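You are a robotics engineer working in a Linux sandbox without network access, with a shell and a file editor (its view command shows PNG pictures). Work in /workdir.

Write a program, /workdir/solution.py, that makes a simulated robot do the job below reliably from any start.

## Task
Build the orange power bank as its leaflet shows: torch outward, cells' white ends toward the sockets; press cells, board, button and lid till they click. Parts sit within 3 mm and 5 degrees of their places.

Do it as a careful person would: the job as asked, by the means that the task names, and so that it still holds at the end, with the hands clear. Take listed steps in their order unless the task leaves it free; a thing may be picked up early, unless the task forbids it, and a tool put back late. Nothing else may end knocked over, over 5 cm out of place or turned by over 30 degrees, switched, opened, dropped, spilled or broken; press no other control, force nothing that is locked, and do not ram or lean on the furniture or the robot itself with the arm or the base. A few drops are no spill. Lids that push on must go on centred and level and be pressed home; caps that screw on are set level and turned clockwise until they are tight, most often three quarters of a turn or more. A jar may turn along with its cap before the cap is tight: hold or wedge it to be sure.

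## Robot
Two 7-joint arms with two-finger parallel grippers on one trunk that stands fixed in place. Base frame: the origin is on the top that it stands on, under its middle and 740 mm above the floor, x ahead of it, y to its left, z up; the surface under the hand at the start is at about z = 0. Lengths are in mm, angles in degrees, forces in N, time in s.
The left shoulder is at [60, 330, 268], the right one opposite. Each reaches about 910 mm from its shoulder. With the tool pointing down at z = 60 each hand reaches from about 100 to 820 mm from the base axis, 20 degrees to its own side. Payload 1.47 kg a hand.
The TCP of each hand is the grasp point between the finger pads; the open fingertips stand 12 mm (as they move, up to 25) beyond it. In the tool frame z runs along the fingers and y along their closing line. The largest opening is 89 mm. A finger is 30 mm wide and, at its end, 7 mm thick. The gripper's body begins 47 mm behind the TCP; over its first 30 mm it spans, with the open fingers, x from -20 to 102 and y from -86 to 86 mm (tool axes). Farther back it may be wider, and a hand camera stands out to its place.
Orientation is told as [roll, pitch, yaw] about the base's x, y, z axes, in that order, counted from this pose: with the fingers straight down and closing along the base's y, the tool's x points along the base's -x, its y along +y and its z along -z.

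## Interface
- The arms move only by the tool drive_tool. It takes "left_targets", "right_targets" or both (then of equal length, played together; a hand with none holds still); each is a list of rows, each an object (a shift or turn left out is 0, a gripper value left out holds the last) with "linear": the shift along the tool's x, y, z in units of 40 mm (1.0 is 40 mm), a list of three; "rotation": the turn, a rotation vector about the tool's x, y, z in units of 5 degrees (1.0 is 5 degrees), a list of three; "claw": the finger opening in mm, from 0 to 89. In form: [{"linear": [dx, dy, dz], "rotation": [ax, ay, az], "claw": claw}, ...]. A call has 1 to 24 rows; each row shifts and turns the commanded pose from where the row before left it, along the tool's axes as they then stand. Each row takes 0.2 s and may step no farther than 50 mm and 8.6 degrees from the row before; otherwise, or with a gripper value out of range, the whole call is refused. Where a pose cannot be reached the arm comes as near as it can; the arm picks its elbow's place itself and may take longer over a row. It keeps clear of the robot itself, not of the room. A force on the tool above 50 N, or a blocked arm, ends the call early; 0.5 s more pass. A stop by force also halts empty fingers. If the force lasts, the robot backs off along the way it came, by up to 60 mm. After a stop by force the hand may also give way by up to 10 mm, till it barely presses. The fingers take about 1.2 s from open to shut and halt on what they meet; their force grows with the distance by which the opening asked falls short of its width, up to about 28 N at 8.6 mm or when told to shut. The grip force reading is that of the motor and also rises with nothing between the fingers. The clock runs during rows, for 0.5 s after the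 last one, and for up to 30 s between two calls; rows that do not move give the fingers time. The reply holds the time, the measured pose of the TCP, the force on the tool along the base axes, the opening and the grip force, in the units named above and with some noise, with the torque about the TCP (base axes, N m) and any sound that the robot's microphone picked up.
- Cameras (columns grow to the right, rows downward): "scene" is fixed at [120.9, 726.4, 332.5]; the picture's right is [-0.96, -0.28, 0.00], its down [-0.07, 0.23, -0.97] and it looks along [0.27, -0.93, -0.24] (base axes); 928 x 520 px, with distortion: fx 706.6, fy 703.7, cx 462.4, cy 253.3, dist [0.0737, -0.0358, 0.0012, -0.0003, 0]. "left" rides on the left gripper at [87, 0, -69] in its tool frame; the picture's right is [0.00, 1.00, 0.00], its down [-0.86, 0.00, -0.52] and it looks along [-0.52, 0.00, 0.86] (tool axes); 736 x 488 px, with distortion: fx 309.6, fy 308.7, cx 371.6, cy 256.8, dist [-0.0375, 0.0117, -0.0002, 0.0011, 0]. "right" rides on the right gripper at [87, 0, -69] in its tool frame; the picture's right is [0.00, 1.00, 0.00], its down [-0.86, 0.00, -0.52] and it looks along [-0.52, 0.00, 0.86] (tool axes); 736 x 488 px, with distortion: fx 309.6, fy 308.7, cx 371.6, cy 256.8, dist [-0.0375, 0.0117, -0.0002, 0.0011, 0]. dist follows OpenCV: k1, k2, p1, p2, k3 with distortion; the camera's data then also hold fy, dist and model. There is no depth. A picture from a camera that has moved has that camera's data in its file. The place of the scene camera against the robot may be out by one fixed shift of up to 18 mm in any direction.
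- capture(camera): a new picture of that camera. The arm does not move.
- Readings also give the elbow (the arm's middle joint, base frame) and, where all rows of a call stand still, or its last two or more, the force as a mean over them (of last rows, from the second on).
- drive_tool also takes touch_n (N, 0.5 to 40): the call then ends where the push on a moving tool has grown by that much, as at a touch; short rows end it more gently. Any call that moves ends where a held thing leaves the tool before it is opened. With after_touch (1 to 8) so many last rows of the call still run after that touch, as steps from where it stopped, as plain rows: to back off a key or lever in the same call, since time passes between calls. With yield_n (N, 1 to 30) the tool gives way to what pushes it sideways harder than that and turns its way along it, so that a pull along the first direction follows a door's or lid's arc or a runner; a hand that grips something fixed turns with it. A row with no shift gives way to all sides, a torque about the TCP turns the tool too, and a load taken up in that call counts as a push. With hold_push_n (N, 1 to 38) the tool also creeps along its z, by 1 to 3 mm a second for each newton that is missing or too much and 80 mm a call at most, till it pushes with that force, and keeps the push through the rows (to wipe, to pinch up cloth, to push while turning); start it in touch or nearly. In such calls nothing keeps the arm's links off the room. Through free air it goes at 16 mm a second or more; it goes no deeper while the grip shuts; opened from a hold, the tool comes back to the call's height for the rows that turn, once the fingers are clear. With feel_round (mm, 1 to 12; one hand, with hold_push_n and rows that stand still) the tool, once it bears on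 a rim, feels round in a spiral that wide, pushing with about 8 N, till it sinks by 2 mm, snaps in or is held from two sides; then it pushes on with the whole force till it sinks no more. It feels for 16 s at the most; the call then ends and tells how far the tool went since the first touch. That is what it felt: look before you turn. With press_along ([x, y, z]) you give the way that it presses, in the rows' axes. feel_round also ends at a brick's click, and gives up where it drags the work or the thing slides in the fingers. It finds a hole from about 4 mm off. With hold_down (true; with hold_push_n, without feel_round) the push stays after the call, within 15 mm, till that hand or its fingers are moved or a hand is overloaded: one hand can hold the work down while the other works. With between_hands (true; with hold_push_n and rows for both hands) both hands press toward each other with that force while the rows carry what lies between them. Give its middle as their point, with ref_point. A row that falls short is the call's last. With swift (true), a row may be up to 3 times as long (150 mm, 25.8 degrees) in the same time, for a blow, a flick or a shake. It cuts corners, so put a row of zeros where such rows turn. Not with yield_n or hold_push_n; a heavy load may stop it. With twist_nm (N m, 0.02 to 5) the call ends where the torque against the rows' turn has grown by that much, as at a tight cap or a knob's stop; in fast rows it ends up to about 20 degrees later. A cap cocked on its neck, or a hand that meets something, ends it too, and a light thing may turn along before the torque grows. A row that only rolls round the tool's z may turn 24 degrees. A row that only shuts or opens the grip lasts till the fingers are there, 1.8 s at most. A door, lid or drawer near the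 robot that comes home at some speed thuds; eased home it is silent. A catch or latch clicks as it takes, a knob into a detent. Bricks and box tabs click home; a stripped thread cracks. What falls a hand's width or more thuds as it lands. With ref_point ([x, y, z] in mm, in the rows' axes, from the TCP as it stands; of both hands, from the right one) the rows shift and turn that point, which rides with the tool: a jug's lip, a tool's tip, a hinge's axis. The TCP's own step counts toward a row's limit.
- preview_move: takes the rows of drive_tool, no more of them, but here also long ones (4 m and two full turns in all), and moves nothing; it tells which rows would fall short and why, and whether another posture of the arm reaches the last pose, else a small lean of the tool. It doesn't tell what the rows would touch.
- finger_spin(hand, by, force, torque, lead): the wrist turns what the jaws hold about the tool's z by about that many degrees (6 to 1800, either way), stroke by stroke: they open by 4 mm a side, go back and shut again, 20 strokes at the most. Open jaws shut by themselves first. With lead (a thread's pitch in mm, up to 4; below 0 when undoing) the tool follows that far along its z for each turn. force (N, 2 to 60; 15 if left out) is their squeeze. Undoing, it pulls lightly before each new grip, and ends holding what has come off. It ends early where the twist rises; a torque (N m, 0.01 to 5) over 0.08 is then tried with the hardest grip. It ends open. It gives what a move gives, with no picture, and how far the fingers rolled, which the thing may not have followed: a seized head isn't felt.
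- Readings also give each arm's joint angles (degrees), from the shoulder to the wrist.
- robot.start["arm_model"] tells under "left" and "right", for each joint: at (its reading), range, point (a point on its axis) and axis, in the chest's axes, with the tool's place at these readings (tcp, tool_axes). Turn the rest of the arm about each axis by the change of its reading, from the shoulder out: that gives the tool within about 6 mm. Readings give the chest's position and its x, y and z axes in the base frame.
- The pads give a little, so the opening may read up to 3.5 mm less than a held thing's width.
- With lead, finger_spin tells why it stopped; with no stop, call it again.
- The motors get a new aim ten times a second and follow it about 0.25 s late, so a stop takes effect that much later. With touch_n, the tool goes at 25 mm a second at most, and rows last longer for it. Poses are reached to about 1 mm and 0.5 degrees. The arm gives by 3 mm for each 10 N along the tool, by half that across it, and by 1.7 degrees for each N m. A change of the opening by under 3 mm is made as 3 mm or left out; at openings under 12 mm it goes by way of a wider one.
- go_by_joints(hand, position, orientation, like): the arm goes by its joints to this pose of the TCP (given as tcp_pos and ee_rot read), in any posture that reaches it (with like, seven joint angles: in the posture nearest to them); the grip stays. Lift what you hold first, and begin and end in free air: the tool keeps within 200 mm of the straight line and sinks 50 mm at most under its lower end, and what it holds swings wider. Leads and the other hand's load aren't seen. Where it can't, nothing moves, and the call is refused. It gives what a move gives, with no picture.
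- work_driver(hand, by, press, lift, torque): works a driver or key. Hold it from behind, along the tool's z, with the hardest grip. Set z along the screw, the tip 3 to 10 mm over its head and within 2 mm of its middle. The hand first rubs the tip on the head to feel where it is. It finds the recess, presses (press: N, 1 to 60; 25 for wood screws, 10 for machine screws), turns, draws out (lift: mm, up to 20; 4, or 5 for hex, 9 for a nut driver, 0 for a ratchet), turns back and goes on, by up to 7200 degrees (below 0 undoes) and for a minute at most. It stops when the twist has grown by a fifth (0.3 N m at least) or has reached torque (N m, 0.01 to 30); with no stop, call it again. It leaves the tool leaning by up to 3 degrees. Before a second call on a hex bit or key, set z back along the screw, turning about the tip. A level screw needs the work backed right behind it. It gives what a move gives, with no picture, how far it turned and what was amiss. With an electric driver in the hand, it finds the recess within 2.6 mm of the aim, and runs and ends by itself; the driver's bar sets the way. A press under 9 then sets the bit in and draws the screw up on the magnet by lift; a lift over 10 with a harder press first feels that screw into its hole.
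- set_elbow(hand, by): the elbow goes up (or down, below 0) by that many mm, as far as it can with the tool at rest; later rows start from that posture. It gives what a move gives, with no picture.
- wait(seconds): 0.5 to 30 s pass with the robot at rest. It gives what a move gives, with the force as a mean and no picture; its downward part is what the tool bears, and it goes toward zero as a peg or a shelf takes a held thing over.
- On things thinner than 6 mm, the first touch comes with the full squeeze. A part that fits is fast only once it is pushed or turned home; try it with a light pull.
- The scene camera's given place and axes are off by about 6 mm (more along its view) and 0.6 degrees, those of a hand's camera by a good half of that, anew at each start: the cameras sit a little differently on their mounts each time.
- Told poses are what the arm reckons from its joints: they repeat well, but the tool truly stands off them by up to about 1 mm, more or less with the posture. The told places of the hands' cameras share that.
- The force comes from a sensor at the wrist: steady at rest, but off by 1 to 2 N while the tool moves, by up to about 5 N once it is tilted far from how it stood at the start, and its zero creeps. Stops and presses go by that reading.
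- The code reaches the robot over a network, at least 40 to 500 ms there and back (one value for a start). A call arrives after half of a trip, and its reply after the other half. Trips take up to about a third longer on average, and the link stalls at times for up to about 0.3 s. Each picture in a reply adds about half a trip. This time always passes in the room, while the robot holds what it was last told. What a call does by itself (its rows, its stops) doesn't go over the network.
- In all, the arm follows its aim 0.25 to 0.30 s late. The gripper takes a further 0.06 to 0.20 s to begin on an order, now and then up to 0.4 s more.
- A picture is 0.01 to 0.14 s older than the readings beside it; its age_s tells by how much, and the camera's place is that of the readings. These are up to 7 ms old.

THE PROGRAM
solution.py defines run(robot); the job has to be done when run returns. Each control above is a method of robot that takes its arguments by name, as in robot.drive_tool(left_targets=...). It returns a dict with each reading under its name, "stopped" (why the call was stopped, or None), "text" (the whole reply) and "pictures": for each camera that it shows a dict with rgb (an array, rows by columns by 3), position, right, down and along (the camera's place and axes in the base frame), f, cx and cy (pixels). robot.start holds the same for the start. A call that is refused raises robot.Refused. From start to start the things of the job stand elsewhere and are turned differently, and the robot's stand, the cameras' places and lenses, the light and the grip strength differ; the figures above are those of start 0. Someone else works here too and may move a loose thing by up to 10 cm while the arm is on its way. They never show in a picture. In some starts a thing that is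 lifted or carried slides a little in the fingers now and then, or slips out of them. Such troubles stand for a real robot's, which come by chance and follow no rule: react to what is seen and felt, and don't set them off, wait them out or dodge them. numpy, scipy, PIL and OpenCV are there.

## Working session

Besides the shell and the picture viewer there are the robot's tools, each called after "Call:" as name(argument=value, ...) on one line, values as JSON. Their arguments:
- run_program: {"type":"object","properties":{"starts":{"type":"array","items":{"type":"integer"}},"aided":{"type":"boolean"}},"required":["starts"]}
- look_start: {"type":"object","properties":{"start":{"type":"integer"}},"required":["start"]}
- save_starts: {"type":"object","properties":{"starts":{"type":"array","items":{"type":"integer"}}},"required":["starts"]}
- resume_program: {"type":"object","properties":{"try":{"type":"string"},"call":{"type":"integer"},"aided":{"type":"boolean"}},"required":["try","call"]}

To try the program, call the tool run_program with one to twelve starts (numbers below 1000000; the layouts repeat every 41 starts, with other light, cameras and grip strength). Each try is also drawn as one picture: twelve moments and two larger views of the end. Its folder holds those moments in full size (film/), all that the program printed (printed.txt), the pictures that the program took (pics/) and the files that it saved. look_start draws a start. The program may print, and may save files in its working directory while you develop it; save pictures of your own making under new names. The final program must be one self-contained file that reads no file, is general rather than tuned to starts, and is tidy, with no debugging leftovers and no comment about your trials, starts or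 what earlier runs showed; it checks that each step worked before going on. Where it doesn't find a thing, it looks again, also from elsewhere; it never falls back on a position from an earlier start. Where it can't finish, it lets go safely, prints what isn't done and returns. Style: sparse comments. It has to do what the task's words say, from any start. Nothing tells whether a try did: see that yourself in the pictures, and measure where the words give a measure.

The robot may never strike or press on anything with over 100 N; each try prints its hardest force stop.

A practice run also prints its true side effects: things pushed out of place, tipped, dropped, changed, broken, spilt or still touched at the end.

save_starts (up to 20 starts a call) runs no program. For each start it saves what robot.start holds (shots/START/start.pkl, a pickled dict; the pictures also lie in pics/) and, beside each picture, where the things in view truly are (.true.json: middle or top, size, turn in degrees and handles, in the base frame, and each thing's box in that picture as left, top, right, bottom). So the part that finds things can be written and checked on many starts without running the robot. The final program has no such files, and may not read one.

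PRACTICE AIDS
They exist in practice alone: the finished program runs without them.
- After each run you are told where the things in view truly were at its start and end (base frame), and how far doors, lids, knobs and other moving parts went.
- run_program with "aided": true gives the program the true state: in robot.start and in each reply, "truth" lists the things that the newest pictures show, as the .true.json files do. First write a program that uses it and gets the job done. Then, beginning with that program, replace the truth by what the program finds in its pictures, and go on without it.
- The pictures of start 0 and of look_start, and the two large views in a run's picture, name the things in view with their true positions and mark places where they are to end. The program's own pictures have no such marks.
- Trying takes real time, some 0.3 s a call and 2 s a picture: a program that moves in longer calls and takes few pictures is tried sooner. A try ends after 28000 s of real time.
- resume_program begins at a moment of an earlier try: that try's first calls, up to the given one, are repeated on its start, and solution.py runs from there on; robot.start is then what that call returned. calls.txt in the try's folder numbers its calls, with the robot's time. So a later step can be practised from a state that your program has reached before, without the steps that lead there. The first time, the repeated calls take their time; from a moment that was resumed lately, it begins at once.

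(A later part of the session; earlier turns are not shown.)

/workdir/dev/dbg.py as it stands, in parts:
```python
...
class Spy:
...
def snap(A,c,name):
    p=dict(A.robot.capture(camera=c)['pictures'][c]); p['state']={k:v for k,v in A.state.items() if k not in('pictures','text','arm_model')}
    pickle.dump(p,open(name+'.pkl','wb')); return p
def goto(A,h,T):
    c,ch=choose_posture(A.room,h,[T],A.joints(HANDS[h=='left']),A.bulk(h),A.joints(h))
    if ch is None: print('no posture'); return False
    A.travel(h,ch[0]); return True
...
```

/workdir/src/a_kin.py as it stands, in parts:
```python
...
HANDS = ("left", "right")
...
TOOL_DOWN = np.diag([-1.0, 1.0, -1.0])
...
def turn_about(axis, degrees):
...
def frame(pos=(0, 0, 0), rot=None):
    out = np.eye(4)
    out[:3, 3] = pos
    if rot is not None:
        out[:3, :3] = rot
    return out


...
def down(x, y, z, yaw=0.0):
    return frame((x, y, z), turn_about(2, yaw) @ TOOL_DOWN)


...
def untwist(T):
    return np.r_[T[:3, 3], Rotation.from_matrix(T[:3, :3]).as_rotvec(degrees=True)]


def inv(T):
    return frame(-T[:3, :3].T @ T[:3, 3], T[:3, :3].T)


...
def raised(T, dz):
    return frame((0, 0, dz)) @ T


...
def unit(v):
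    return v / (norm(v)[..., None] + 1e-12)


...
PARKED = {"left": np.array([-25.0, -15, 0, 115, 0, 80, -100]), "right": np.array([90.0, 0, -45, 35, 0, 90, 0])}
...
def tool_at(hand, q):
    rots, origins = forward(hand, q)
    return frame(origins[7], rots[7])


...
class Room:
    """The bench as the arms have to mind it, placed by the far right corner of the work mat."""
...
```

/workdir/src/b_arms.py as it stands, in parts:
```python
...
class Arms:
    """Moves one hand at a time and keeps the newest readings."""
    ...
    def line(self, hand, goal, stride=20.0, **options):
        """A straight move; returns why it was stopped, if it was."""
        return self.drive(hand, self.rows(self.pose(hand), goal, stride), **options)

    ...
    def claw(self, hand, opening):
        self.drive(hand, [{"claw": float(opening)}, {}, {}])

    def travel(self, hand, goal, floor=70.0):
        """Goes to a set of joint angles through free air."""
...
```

View /tmp/a.png

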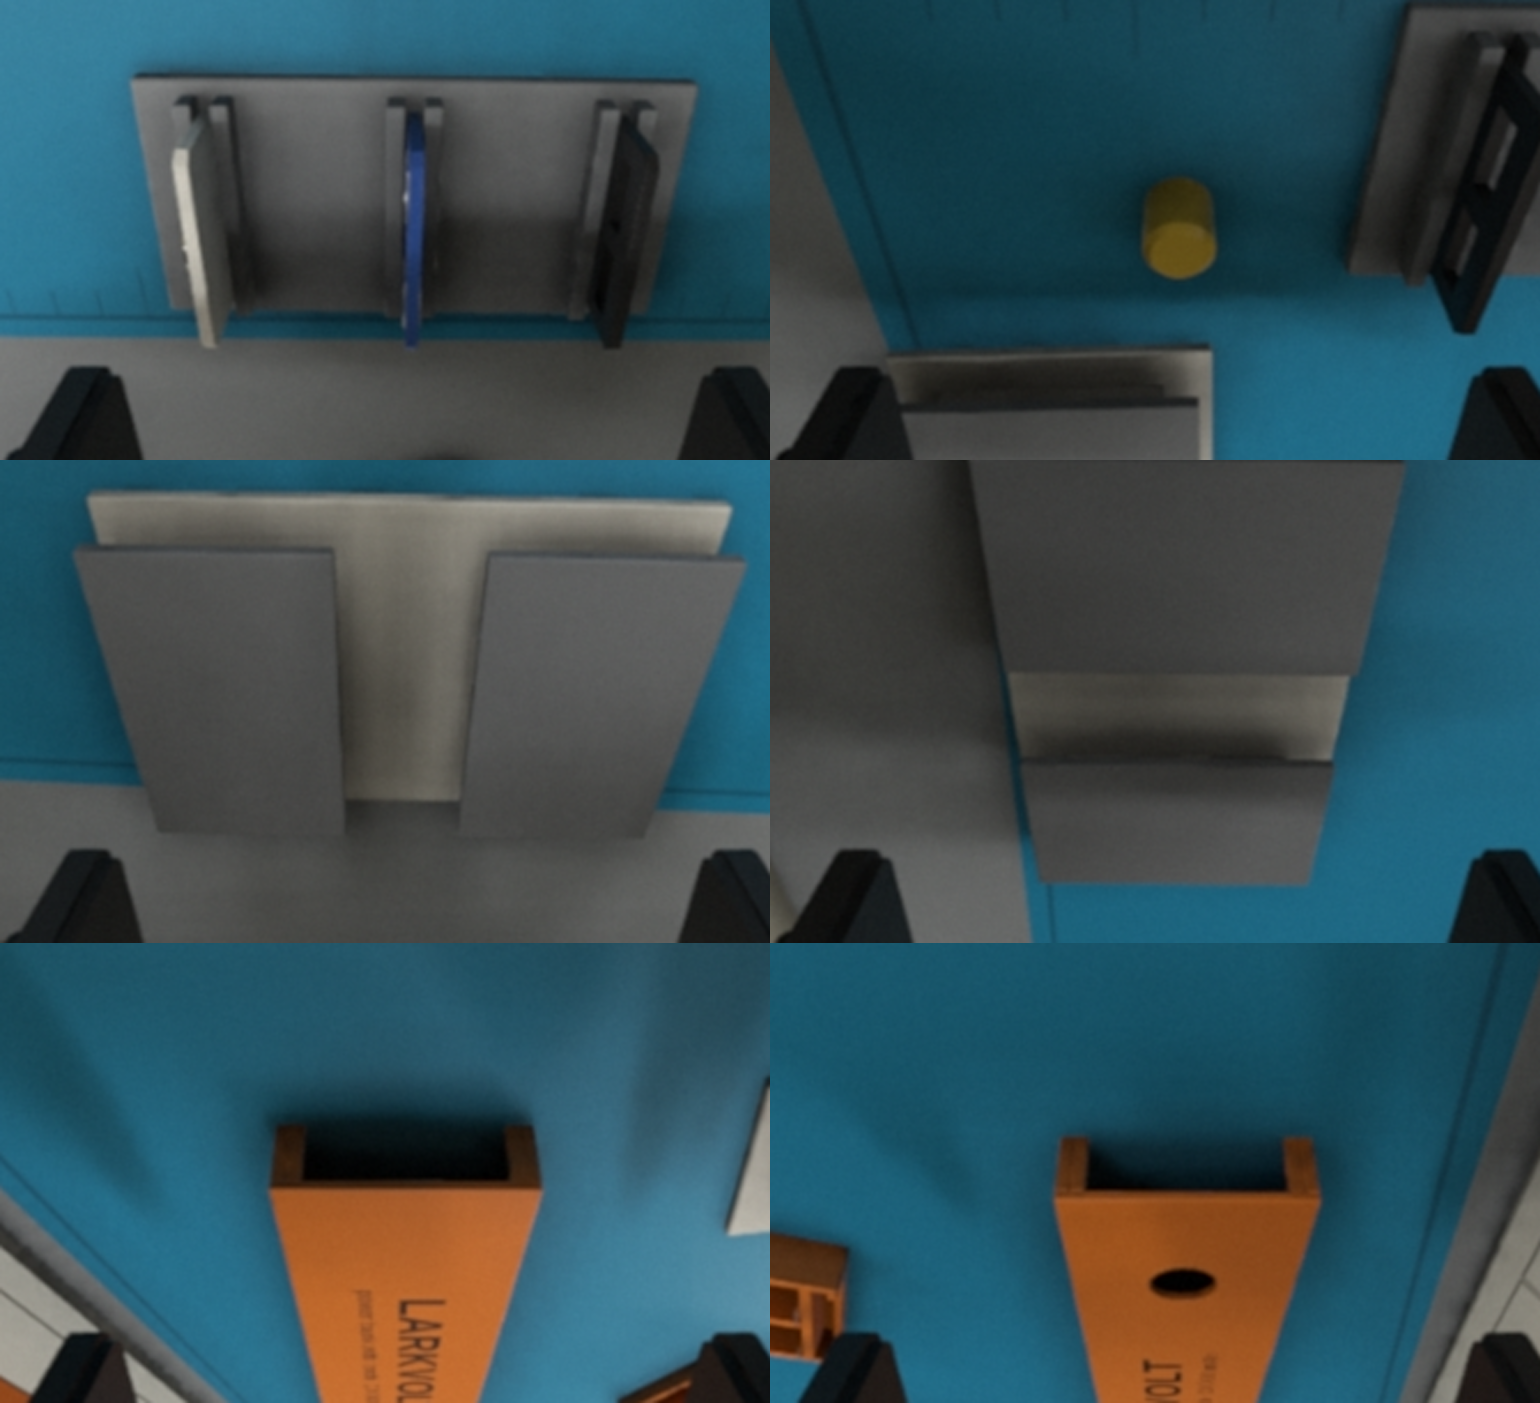

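View /tmp/b.png

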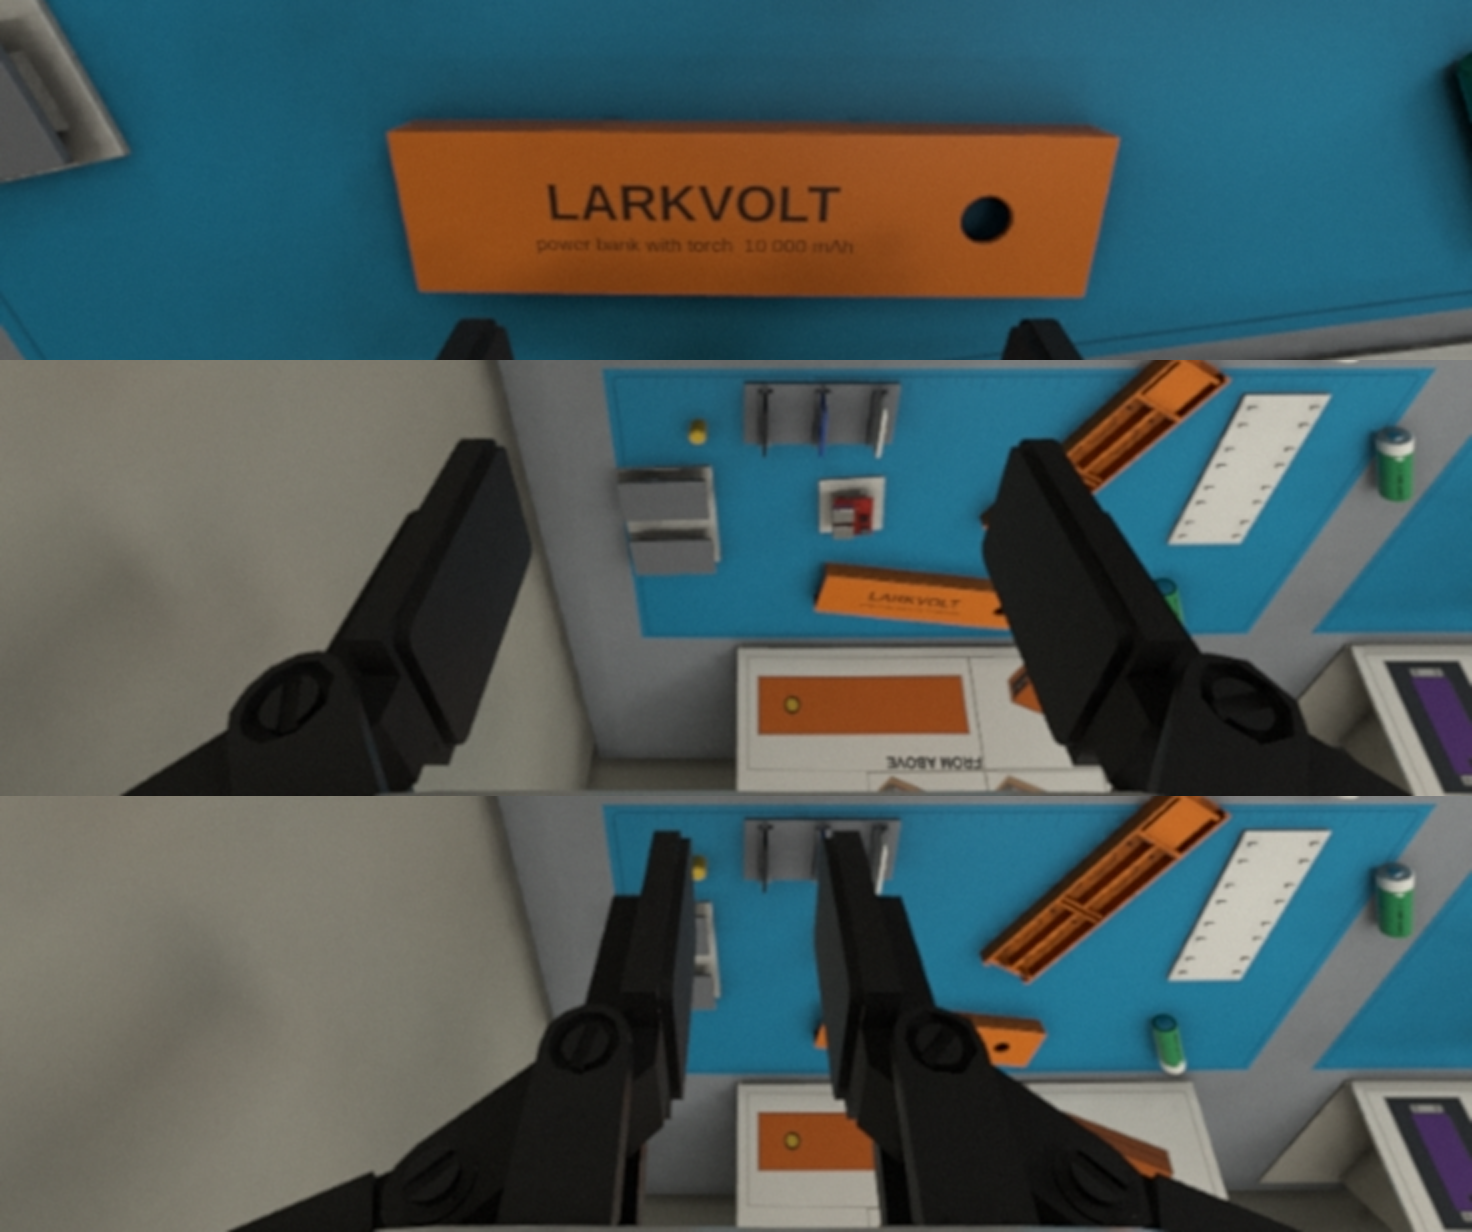

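```bash
cd /workdir; cat > /tmp/t.py <<'E'
exec(open('src/a_kin.py').read());import glob,pickle
np.set_printoptions(precision=3,suppress=True,linewidth=200)
for f in sorted(glob.glob('runs/007_start5/[bpl]*.pkl'))[:12]:
    p=pickle.load(open(f,'rb')); d=p['state']; h='right'
    T=frame(d[h+'_tcp_pos'],Rotation.from_euler('xyz',d[h+'_ee_rot'],degrees=True).as_matrix()@TOOL_DOWN)
    C=inv(T)@frame(p['position'],np.array([p['right'],p['down'],p['along']]).T)
    print(f[-14:],C[:3,3],C[:3,2],C[:3,0],untwist(inv(tool_at(h,d[h+'_joint angles']))@T))
E
python3 /tmp/t.py
cat > dev/e6.py <<'E'
def run(robot):
    A=Arms(Spy(robot),Room((505,-420)))
    sh=[t for t in robot.start['truth'] if 'shell' in t['name']][0]
    json=__import__('json'); json.dump(robot.start['truth'],open('truth.json','w'))
    c=np.array(sh['centre']); y0=sh['yaw']
    for h in ('left','right'):
        o=HANDS[h=='left']; A.travel(o,PARKED[o])
        k=0
        for yaw,pitch,dist in [(y,0,170) for y in range(0,360,60)]+[(90,0,120),(270,0,120),(0,0,130),(180,0,130),(90,0,280),(210,0,280),(90,25,150),(270,-20,140),(180,25,150)]:
            R=turn_about(2,y0+yaw)@turn_about(1,pitch)@TOOL_DOWN
            T=frame(c-R@(np.array([87,0,-69.])+unit(np.array([-.52,0,.86]))*dist),R)
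            try:
                if goto(A,h,T):
                    A.state=A.robot.wait(seconds=1); snap(A,h,f'cal_{h}_{k}'); k+=1
                    A.line(h,raised(T,50))
            except Trouble as e: print(e)
        goto(A,h,down(300,130 if h=='left' else 100,150,180))
        for w in (89,70,50,30,15,3):
            A.claw(h,w); snap(A,h,f'fin_{h}_{w}')
        A.claw(h,89)
E
cat src/a_kin.py src/b_arms.py dev/dbg.py dev/e6.py > solution.py
```

```text
t5/board_0.pkl [ 87.716   1.229 -69.612] [-0.517 -0.     0.856] [-0.  1. -0.] [ 0.023  0.02  -0.334 -0.027 -0.04  -0.006]
t5/board_1.pkl [ 84.977   1.479 -69.208] [-0.517 -0.     0.856] [0. 1. 0.] [ 0.136 -0.358 -0.254  0.008 -0.022 -0.018]
t5/board_2.pkl [ 85.155  -1.489 -69.17 ] [-0.517  0.001  0.856] [ 0.001  1.    -0.001] [ 0.394 -0.053 -0.346  0.034  0.037  0.022]
t5/board_3.pkl [ 88.202  -1.056 -69.573] [-0.518 -0.     0.856] [-0.001  1.    -0.   ] [ 0.009  0.363 -0.335 -0.04   0.089  0.032]
/board_top.pkl [ 85.598  -1.448 -69.834] [-0.517  0.     0.856] [-0.  1. -0.] [-0.158 -0.282 -0.178  0.036  0.029 -0.037]
rt5/button.pkl [ 85.468   1.532 -69.294] [-0.517  0.     0.856] [0. 1. 0.] [ 0.272  0.07   0.234 -0.027  0.046  0.072]
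art5/lid_a.pkl [ 85.14   -1.339 -68.702] [-0.516  0.001  0.857] [ 0.     1.    -0.001] [ 0.126  0.031 -0.134  0.113 -0.071  0.016]
art5/lid_b.pkl [ 88.339   1.376 -70.023] [-0.517 -0.     0.856] [-0.     1.     0.001] [-0.122 -0.419  0.216  0.045 -0.061 -0.061]
t5/lid_top.pkl [ 85.613   1.656 -69.713] [-0.517 -0.     0.856] [0.001 1.    0.001] [ 0.227  0.274  0.316 -0.029  0.031  0.061]
rt5/pads_a.pkl [ 88.396   1.18  -69.404] [-0.518  0.     0.855] [0.002 1.    0.001] [-0.026  0.658 -0.329 -0.062  0.039  0.036]
rt5/pads_b.pkl [ 85.044   1.77  -68.982] [-0.517  0.     0.856] [ 0.001  1.    -0.   ] [ 0.304 -0.094  0.305  0.022  0.068 -0.011]
tart5/park.pkl [  -5.712 -157.34  -265.47 ] [-0.8    0.375  0.469] [-0.565 -0.208 -0.798] [-0.163 -0.087  0.118  0.027  0.001 -0.017]
```

Call:
run_program(starts=[12,13,18], aided=true)

```text
start 12: the program crashed; ended at 14 s after 9 calls; force stops 0; side effects: none; picture: runs/009_start12/film.png
truly, at the start (base frame, mm): orange bank shell middle [254.0, -65.0, 6.0], turned 2.0 degrees; white torch plate middle [237.0, -203.0, 15.0], turned -97.0 degrees; blue contact plate middle [233.0, -241.0, 15.0], turned -97.0 degrees; black socket plate middle [228.0, -278.0, 15.0], turned -97.0 degrees; grey foam pad middle [283.0, -380.0, 15.0], turned -76.0 degrees; grey foam pad middle [344.0, -365.0, 15.0], turned -76.0 degrees; green battery cell middle [356.0, 30.0, 9.0], turned 159.0 degrees; green battery cell middle [320.0, -155.0, 9.0], turned 46.0 degrees; green battery cell middle [61.0, 100.0, 9.0], turned -124.0 degrees; green battery cell middle [476.0, -101.0, 9.0], turned 113.0 degrees; red power board middle [344.0, -251.0, 17.0], turned -85.0 degrees; yellow push button middle [453.0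, -265.0, 7.0], turned -56.0 degrees; orange bank lid middle [407.0, -104.0, 7.0], turned -92.0 degrees; power board rest middle [344.0, -250.0, 7.0], turned -85.0 degrees; foam pad rest middle [314.0, -372.0, 7.0], turned -76.0 degrees; white cell rest middle [211.0, 46.0, 3.0], turned -99.0 degrees
truly, at the end (base frame, mm): orange bank shell middle [254.0, -65.0, 6.0], turned 2.0 degrees; white torch plate middle [237.0, -203.0, 15.0], turned -97.0 degrees; blue contact plate middle [233.0, -241.0, 15.0], turned -97.0 degrees; black socket plate middle [228.0, -278.0, 15.0], turned -97.0 degrees; grey foam pad middle [283.0, -380.0, 15.0], turned -76.0 degrees; grey foam pad middle [344.0, -365.0, 15.0], turned -76.0 degrees; green battery cell middle [356.0, 30.0, 9.0], turned 159.0 degrees; green battery cell middle [320.0, -155.0, 9.0], turned 46.0 degrees; green battery cell middle [61.0, 100.0, 9.0], turned -124.0 degrees; green battery cell middle [476.0, -101.0, 9.0], turned 113.0 degrees; red power board middle [344.0, -251.0, 17.0], turned -85.0 degrees; yellow push button middle [453.0, -265.0, 7.0], turned -56.0 degrees; orange bank lid middle [407.0, -104.0, 7.0], turned -92.0 degrees; white cell rest middle [211.0, 46.0, 3.0], turned -99.0 degrees; leaflet middle [610.0, -120.0, 133.0], turned -90.0 degrees
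Traceback (most recent call last):
  File "solution.py", line 461, in run
    o=HANDS[h=='left']; A.travel(o,PARKED[o])
                        ~~~~~~~~^^^^^^^^^^^^^
  File "solution.py", line 410, in travel
    raise Trouble("no clear way for the %s arm" % hand)
<run_path>.Trouble: no clear way for the right arm

start 13: the program crashed; ended at 15 s after 8 calls; force stops 0; side effects: none; picture: runs/009_start13/film.png
truly, at the start (base frame, mm): orange bank shell middle [309.0, -130.0, 6.0], turned -84.0 degrees; white torch plate middle [256.0, -257.0, 15.0], turned -89.0 degrees; blue contact plate middle [256.0, -295.0, 15.0], turned -89.0 degrees; black socket plate middle [257.0, -333.0, 15.0], turned -89.0 degrees; grey foam pad middle [413.0, -298.0, 15.0], turned -88.0 degrees; grey foam pad middle [475.0, -296.0, 15.0], turned -88.0 degrees; green battery cell middle [165.0, -217.0, 9.0], turned -26.0 degrees; green battery cell middle [99.0, 48.0, 9.0], turned 109.0 degrees; green battery cell middle [470.0, -33.0, 9.0], turned -89.0 degrees; red power board middle [331.0, -306.0, 17.0], turned -86.0 degrees; yellow push button middle [303.0, -379.0, 7.0], turned -65.0 degrees; orange bank lid middle [402.0, -137.0, 7.0], turned -96.0 degrees; leaflet middle [619.0, -112.0, 133.0], turned -89.0 degrees; white cell rest middle [305.0, 45.0, 3.0], turned -90.0 degrees; power board rest middle [331.0, -305.0, 7.0], turned -86.0 degrees; grey plate rest middle [256.0, -295.0, 5.0], turned -89.0 degrees
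truly, at the end (base frame, mm): orange bank shell middle [309.0, -130.0, 6.0], turned -84.0 degrees; white torch plate middle [256.0, -257.0, 15.0], turned -89.0 degrees; blue contact plate middle [256.0, -295.0, 15.0], turned -89.0 degrees; grey foam pad middle [413.0, -298.0, 15.0], turned -88.0 degrees; grey foam pad middle [475.0, -296.0, 15.0], turned -88.0 degrees; green battery cell middle [169.0, -139.0, 9.0], turned -113.0 degrees; green battery cell middle [165.0, -217.0, 9.0], turned -26.0 degrees; green battery cell middle [99.0, 48.0, 9.0], turned 109.0 degrees; green battery cell middle [470.0, -33.0, 9.0], turned -89.0 degrees; red power board middle [331.0, -306.0, 17.0], turned -86.0 degrees; yellow push button middle [303.0, -379.0, 7.0], turned -65.0 degrees; orange bank lid middle [402.0, -137.0, 7.0], turned -96.0 degrees; leaflet middle [619.0, -112.0, 133.0], turned -89.0 degrees; white cell rest middle [305.0, 45.0, 3.0], turned -90.0 degrees; foam pad rest middle [444.0, -297.0, 7.0], turned -88.0 degrees; power board rest middle [331.0, -305.0, 7.0], turned -86.0 degrees
Traceback (most recent call last):
  File "solution.py", line 461, in run
    o=HANDS[h=='left']; A.travel(o,PARKED[o])
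                        ~~~~~~~~^^^^^^^^^^^^^
  File "solution.py", line 410, in travel
    raise Trouble("no clear way for the %s arm" % hand)
<run_path>.Trouble: no clear way for the right arm

start 18: the program crashed; ended at 14 s after 9 calls; force stops 0; side effects: none; picture: runs/009_start18/film.png
truly, at the start (base frame, mm): orange bank shell middle [293.0, -115.0, 6.0], turned 122.0 degrees; white torch plate middle [242.0, -271.0, 15.0], turned -97.0 degrees; blue contact plate middle [237.0, -308.0, 15.0], turned -97.0 degrees; black socket plate middle [232.0, -346.0, 15.0], turned -97.0 degrees; grey foam pad middle [320.0, -406.0, 15.0], turned -61.0 degrees; grey foam pad middle [374.0, -377.0, 15.0], turned -61.0 degrees; green battery cell middle [346.0, 171.0, 9.0], turned -156.0 degrees; green battery cell middle [163.0, 33.0, 9.0], turned 84.0 degrees; green battery cell middle [456.0, 55.0, 9.0], turned 39.0 degrees; red power board middle [361.0, -283.0, 17.0], turned -92.0 degrees; yellow push button middle [489.0, -164.0, 7.0], turned -70.0 degrees; orange bank lid middle [414.0, -138.0, 7.0], turned -85.0 degrees; power board rest middle [361.0, -283.0, 7.0], turned -92.0 degrees; white cell rest middle [305.0, 45.0, 3.0], turned -90.0 degrees; leaflet middle [619.0, -146.0, 133.0], turned -88.0 degrees; foam pad rest middle [347.0, -392.0, 7.0], turned -61.0 degrees
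truly, at the end (base frame, mm): orange bank shell middle [293.0, -115.0, 6.0], turned 122.0 degrees; white torch plate middle [242.0, -271.0, 15.0], turned -97.0 degrees; blue contact plate middle [237.0, -308.0, 15.0], turned -97.0 degrees; black socket plate middle [232.0, -346.0, 15.0], turned -97.0 degrees; grey foam pad middle [320.0, -406.0, 15.0], turned -61.0 degrees; grey foam pad middle [374.0, -377.0, 15.0], turned -61.0 degrees; green battery cell middle [346.0, 171.0, 9.0], turned -156.0 degrees; green battery cell middle [163.0, 33.0, 9.0], turned 84.0 degrees; green battery cell middle [456.0, 55.0, 9.0], turned 39.0 degrees; red power board middle [361.0, -283.0, 17.0], turned -92.0 degrees; yellow push button middle [489.0, -164.0, 7.0], turned -70.0 degrees; orange bank lid middle [414.0, -138.0, 7.0], turned -85.0 degrees; white cell rest middle [305.0, 45.0, 3.0], turned -90.0 degrees; leaflet middle [619.0, -146.0, 133.0], turned -88.0 degrees
Traceback (most recent call last):
  File "solution.py", line 461, in run
    o=HANDS[h=='left']; A.travel(o,PARKED[o])
                        ~~~~~~~~^^^^^^^^^^^^^
  File "solution.py", line 410, in travel
    raise Trouble("no clear way for the %s arm" % hand)
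<run_path>.Trouble: no clear way for the right arm
```

```bash
cd /workdir; ls; cat runs/009_start12/log.txt | tail -30; cat dev/e6.py; cat dev/dbg.py
```

```text
dev
pics
runs
shots
solution.py
src
start0
#1 go_by_joints right {} t=2.9 p=[341.8, -73.0, 536.5] r=[-10.7, -5.1, 158.6] F=[0.0, -0.1, -0.1] M=[0.01, 0.0, 0.0] w=88.9 g=0.1 q=[31.1, -12.0, 3.2, 79.2, 11.3, 106.4, 59.9] dq=2.0
#2 go_by_joints right {} t=4.9 p=[365.4, -24.9, 807.0] r=[0.2, 55.1, -134.7] F=[0.0, -0.2, 0.0] M=[0.01, 0.01, 0.01] w=88.9 g=0.1 q=[70.6, -0.2, -25.4, 35.4, -0.1, 89.7, -0.2] dq=19.6
#3 go_by_joints right {} t=6.1 p=[365.6, -25.3, 807.0] r=[-0.1, 55.1, -135.0] F=[-0.1, -0.3, 0.0] M=[0.02, 0.0, 0.01] w=88.9 g=0.1 q=[70.5, -0.4, -25.4, 35.6, -0.1, 89.6, 0.0] dq=19.6
#4 go_by_joints right {} t=7.4 p=[408.0, -10.1, 707.2] r=[-9.1, 38.0, -146.6] F=[0.3, 0.6, -0.2] M=[-0.04, 0.0, -0.02] w=88.9 g=0.1 q=[64.6, 3.4, -28.0, 42.8, 8.4, 95.7, 4.4] dq=10.3
#5 go_by_joints right {} t=8.7 p=[364.7, -25.0, 806.5] r=[0.2, 54.9, -134.8] F=[-0.1, -0.2, -0.1] M=[0.03, -0.02, 0.0] w=88.9 g=0.1 q=[68.2, -0.1, -22.9, 35.2, -0.4, 90.0, 0.0] dq=22.1
#6 go_by_joints right {} t=9.9 p=[364.8, -25.2, 806.4] r=[0.1, 54.9, -134.9] F=[0.0, -0.4, 0.0] M=[0.02, 0.0, 0.02] w=88.9 g=0.0 q=[68.2, -0.2, -22.9, 35.3, -0.4, 89.9, 0.1] dq=22.1
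#7 go_by_joints right {} t=11.3 p=[332.2, -62.0, 750.2] r=[7.7, 38.6, -127.6] F=[-0.5, -0.1, -0.7] M=[0.05, -0.07, 0.0] w=88.9 g=0.1 q=[68.5, 0.9, -21.4, 30.3, -4.5, 109.8, -5.4] dq=10.6
#8 go_by_joints right {} t=12.7 p=[364.9, -24.7, 806.7] r=[0.2, 54.8, -134.8] F=[0.0, -0.1, -0.1] M=[0.02, -0.02, 0.0] w=88.9 g=0.0 q=[66.1, 0.9, -22.0, 33.6, 0.9, 90.8, -0.4] dq=23.9
#9 go_by_joints right {} t=14.0 p=[364.9, -24.7, 807.0] r=[0.2, 54.9, -134.8] F=[-0.1, -0.4, 0.0] M=[0.03, -0.01, 0.02] w=88.9 g=0.1 q=[66.1, 0.8, -21.9, 33.7, 0.8, 90.7, -0.3] dq=23.9
def run(robot):
    A=Arms(Spy(robot),Room((505,-420)))
    sh=[t for t in robot.start['truth'] if 'shell' in t['name']][0]
    json=__import__('json'); json.dump(robot.start['truth'],open('truth.json','w'))
    c=np.array(sh['centre']); y0=sh['yaw']
    for h in ('left','right'):
        o=HANDS[h=='left']; A.travel(o,PARKED[o])
        k=0
        for yaw,pitch,dist in [(y,0,170) for y in range(0,360,60)]+[(90,0,120),(270,0,120),(0,0,130),(180,0,130),(90,0,280),(210,0,280),(90,25,150),(270,-20,140),(180,25,150)]:
            R=turn_about(2,y0+yaw)@turn_about(1,pitch)@TOOL_DOWN
            T=frame(c-R@(np.array([87,0,-69.])+unit(np.array([-.52,0,.86]))*dist),R)
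            try:
                if goto(A,h,T):
                    A.state=A.robot.wait(seconds=1); snap(A,h,f'cal_{h}_{k}'); k+=1
                    A.line(h,raised(T,50))
            except Trouble as e: print(e)
        goto(A,h,down(300,130 if h=='left' else 100,150,180))
        for w in (89,70,50,30,15,3):
            A.claw(h,w); snap(A,h,f'fin_{h}_{w}')
        A.claw(h,89)
import pickle, time
np.set_printoptions(precision=2,suppress=True,linewidth=200)
class Spy:
    def __init__(s,r,verbose=False): s.r=r; s.start=r.start; s.Refused=r.Refused; s.v=verbose; s.n=0; s.out=open('log.txt','w')
    def __getattr__(s,n):
        f=getattr(s.r,n)
        def g(**k):
            try: o=f(**k)
            except s.Refused as e:
                print('REFUSED',n,e); s.out.write(f'REFUSED {n} {k} {e}\n'); raise
            s.n+=1
            h=k.get('hand') or ('left' if 'left_targets' in k else 'right' if 'right_targets' in k else None)
            extra=[l for l in o['text'].split('\n') if not l.startswith(('left_','right_','clock','chest','left joints','right joints','hardest','stops so','taken'))]
            line=f"#{s.n} {n} {h} {({a:b for a,b in k.items() if 'targets' not in a and a not in ('hand','position','orientation','like')})}"
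            if h and 'clock' in o: line+=f" t={o['clock']} p={o[h+'_tcp_pos']} r={o[h+'_ee_rot']} F={o[h+'_ft_force']} M={o[h+'_moment']} w={o[h+'_width']} g={o[h+'_grasp_force']} q={o[h+'_joint angles']}"
            if 'like' in k: line+=f" dq={np.abs(np.array(k['like'])-o[h+'_joint angles']).max():.1f}"
            line+=f' {extra}' if extra else ''
            s.out.write(line+'\n'); s.out.flush()
            if s.v or any('blocked' in e or 'leant' in e for e in extra): print(line)
            return o
        return g
def snap(A,c,name):
    p=dict(A.robot.capture(camera=c)['pictures'][c]); p['state']={k:v for k,v in A.state.items() if k not in('pictures','text','arm_model')}
    pickle.dump(p,open(name+'.pkl','wb')); return p
def goto(A,h,T):
    c,ch=choose_posture(A.room,h,[T],A.joints(HANDS[h=='left']),A.bulk(h),A.joints(h))
    if ch is None: print('no posture'); return False
    A.travel(h,ch[0]); return True
def view(A,h,t,yaw,pitch,dist,name):
    R=turn_about(2,yaw)@turn_about(1,pitch)@TOOL_DOWN
    T=frame(np.array(t)-R@(np.array([87,0,-69.])+unit(np.array([-.52,0,.86]))*dist),R)
    c,ch=choose_posture(A.room,h,[raised(T,60),T],A.joints(HANDS[h=='left']),A.bulk(h),A.joints(h))
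    if ch is None: print(name,'no posture'); return
    A.travel(h,ch[0]); A.line(h,T); A.settle(h,T); snap(A,h,name); A.line(h,raised(T,60))
```

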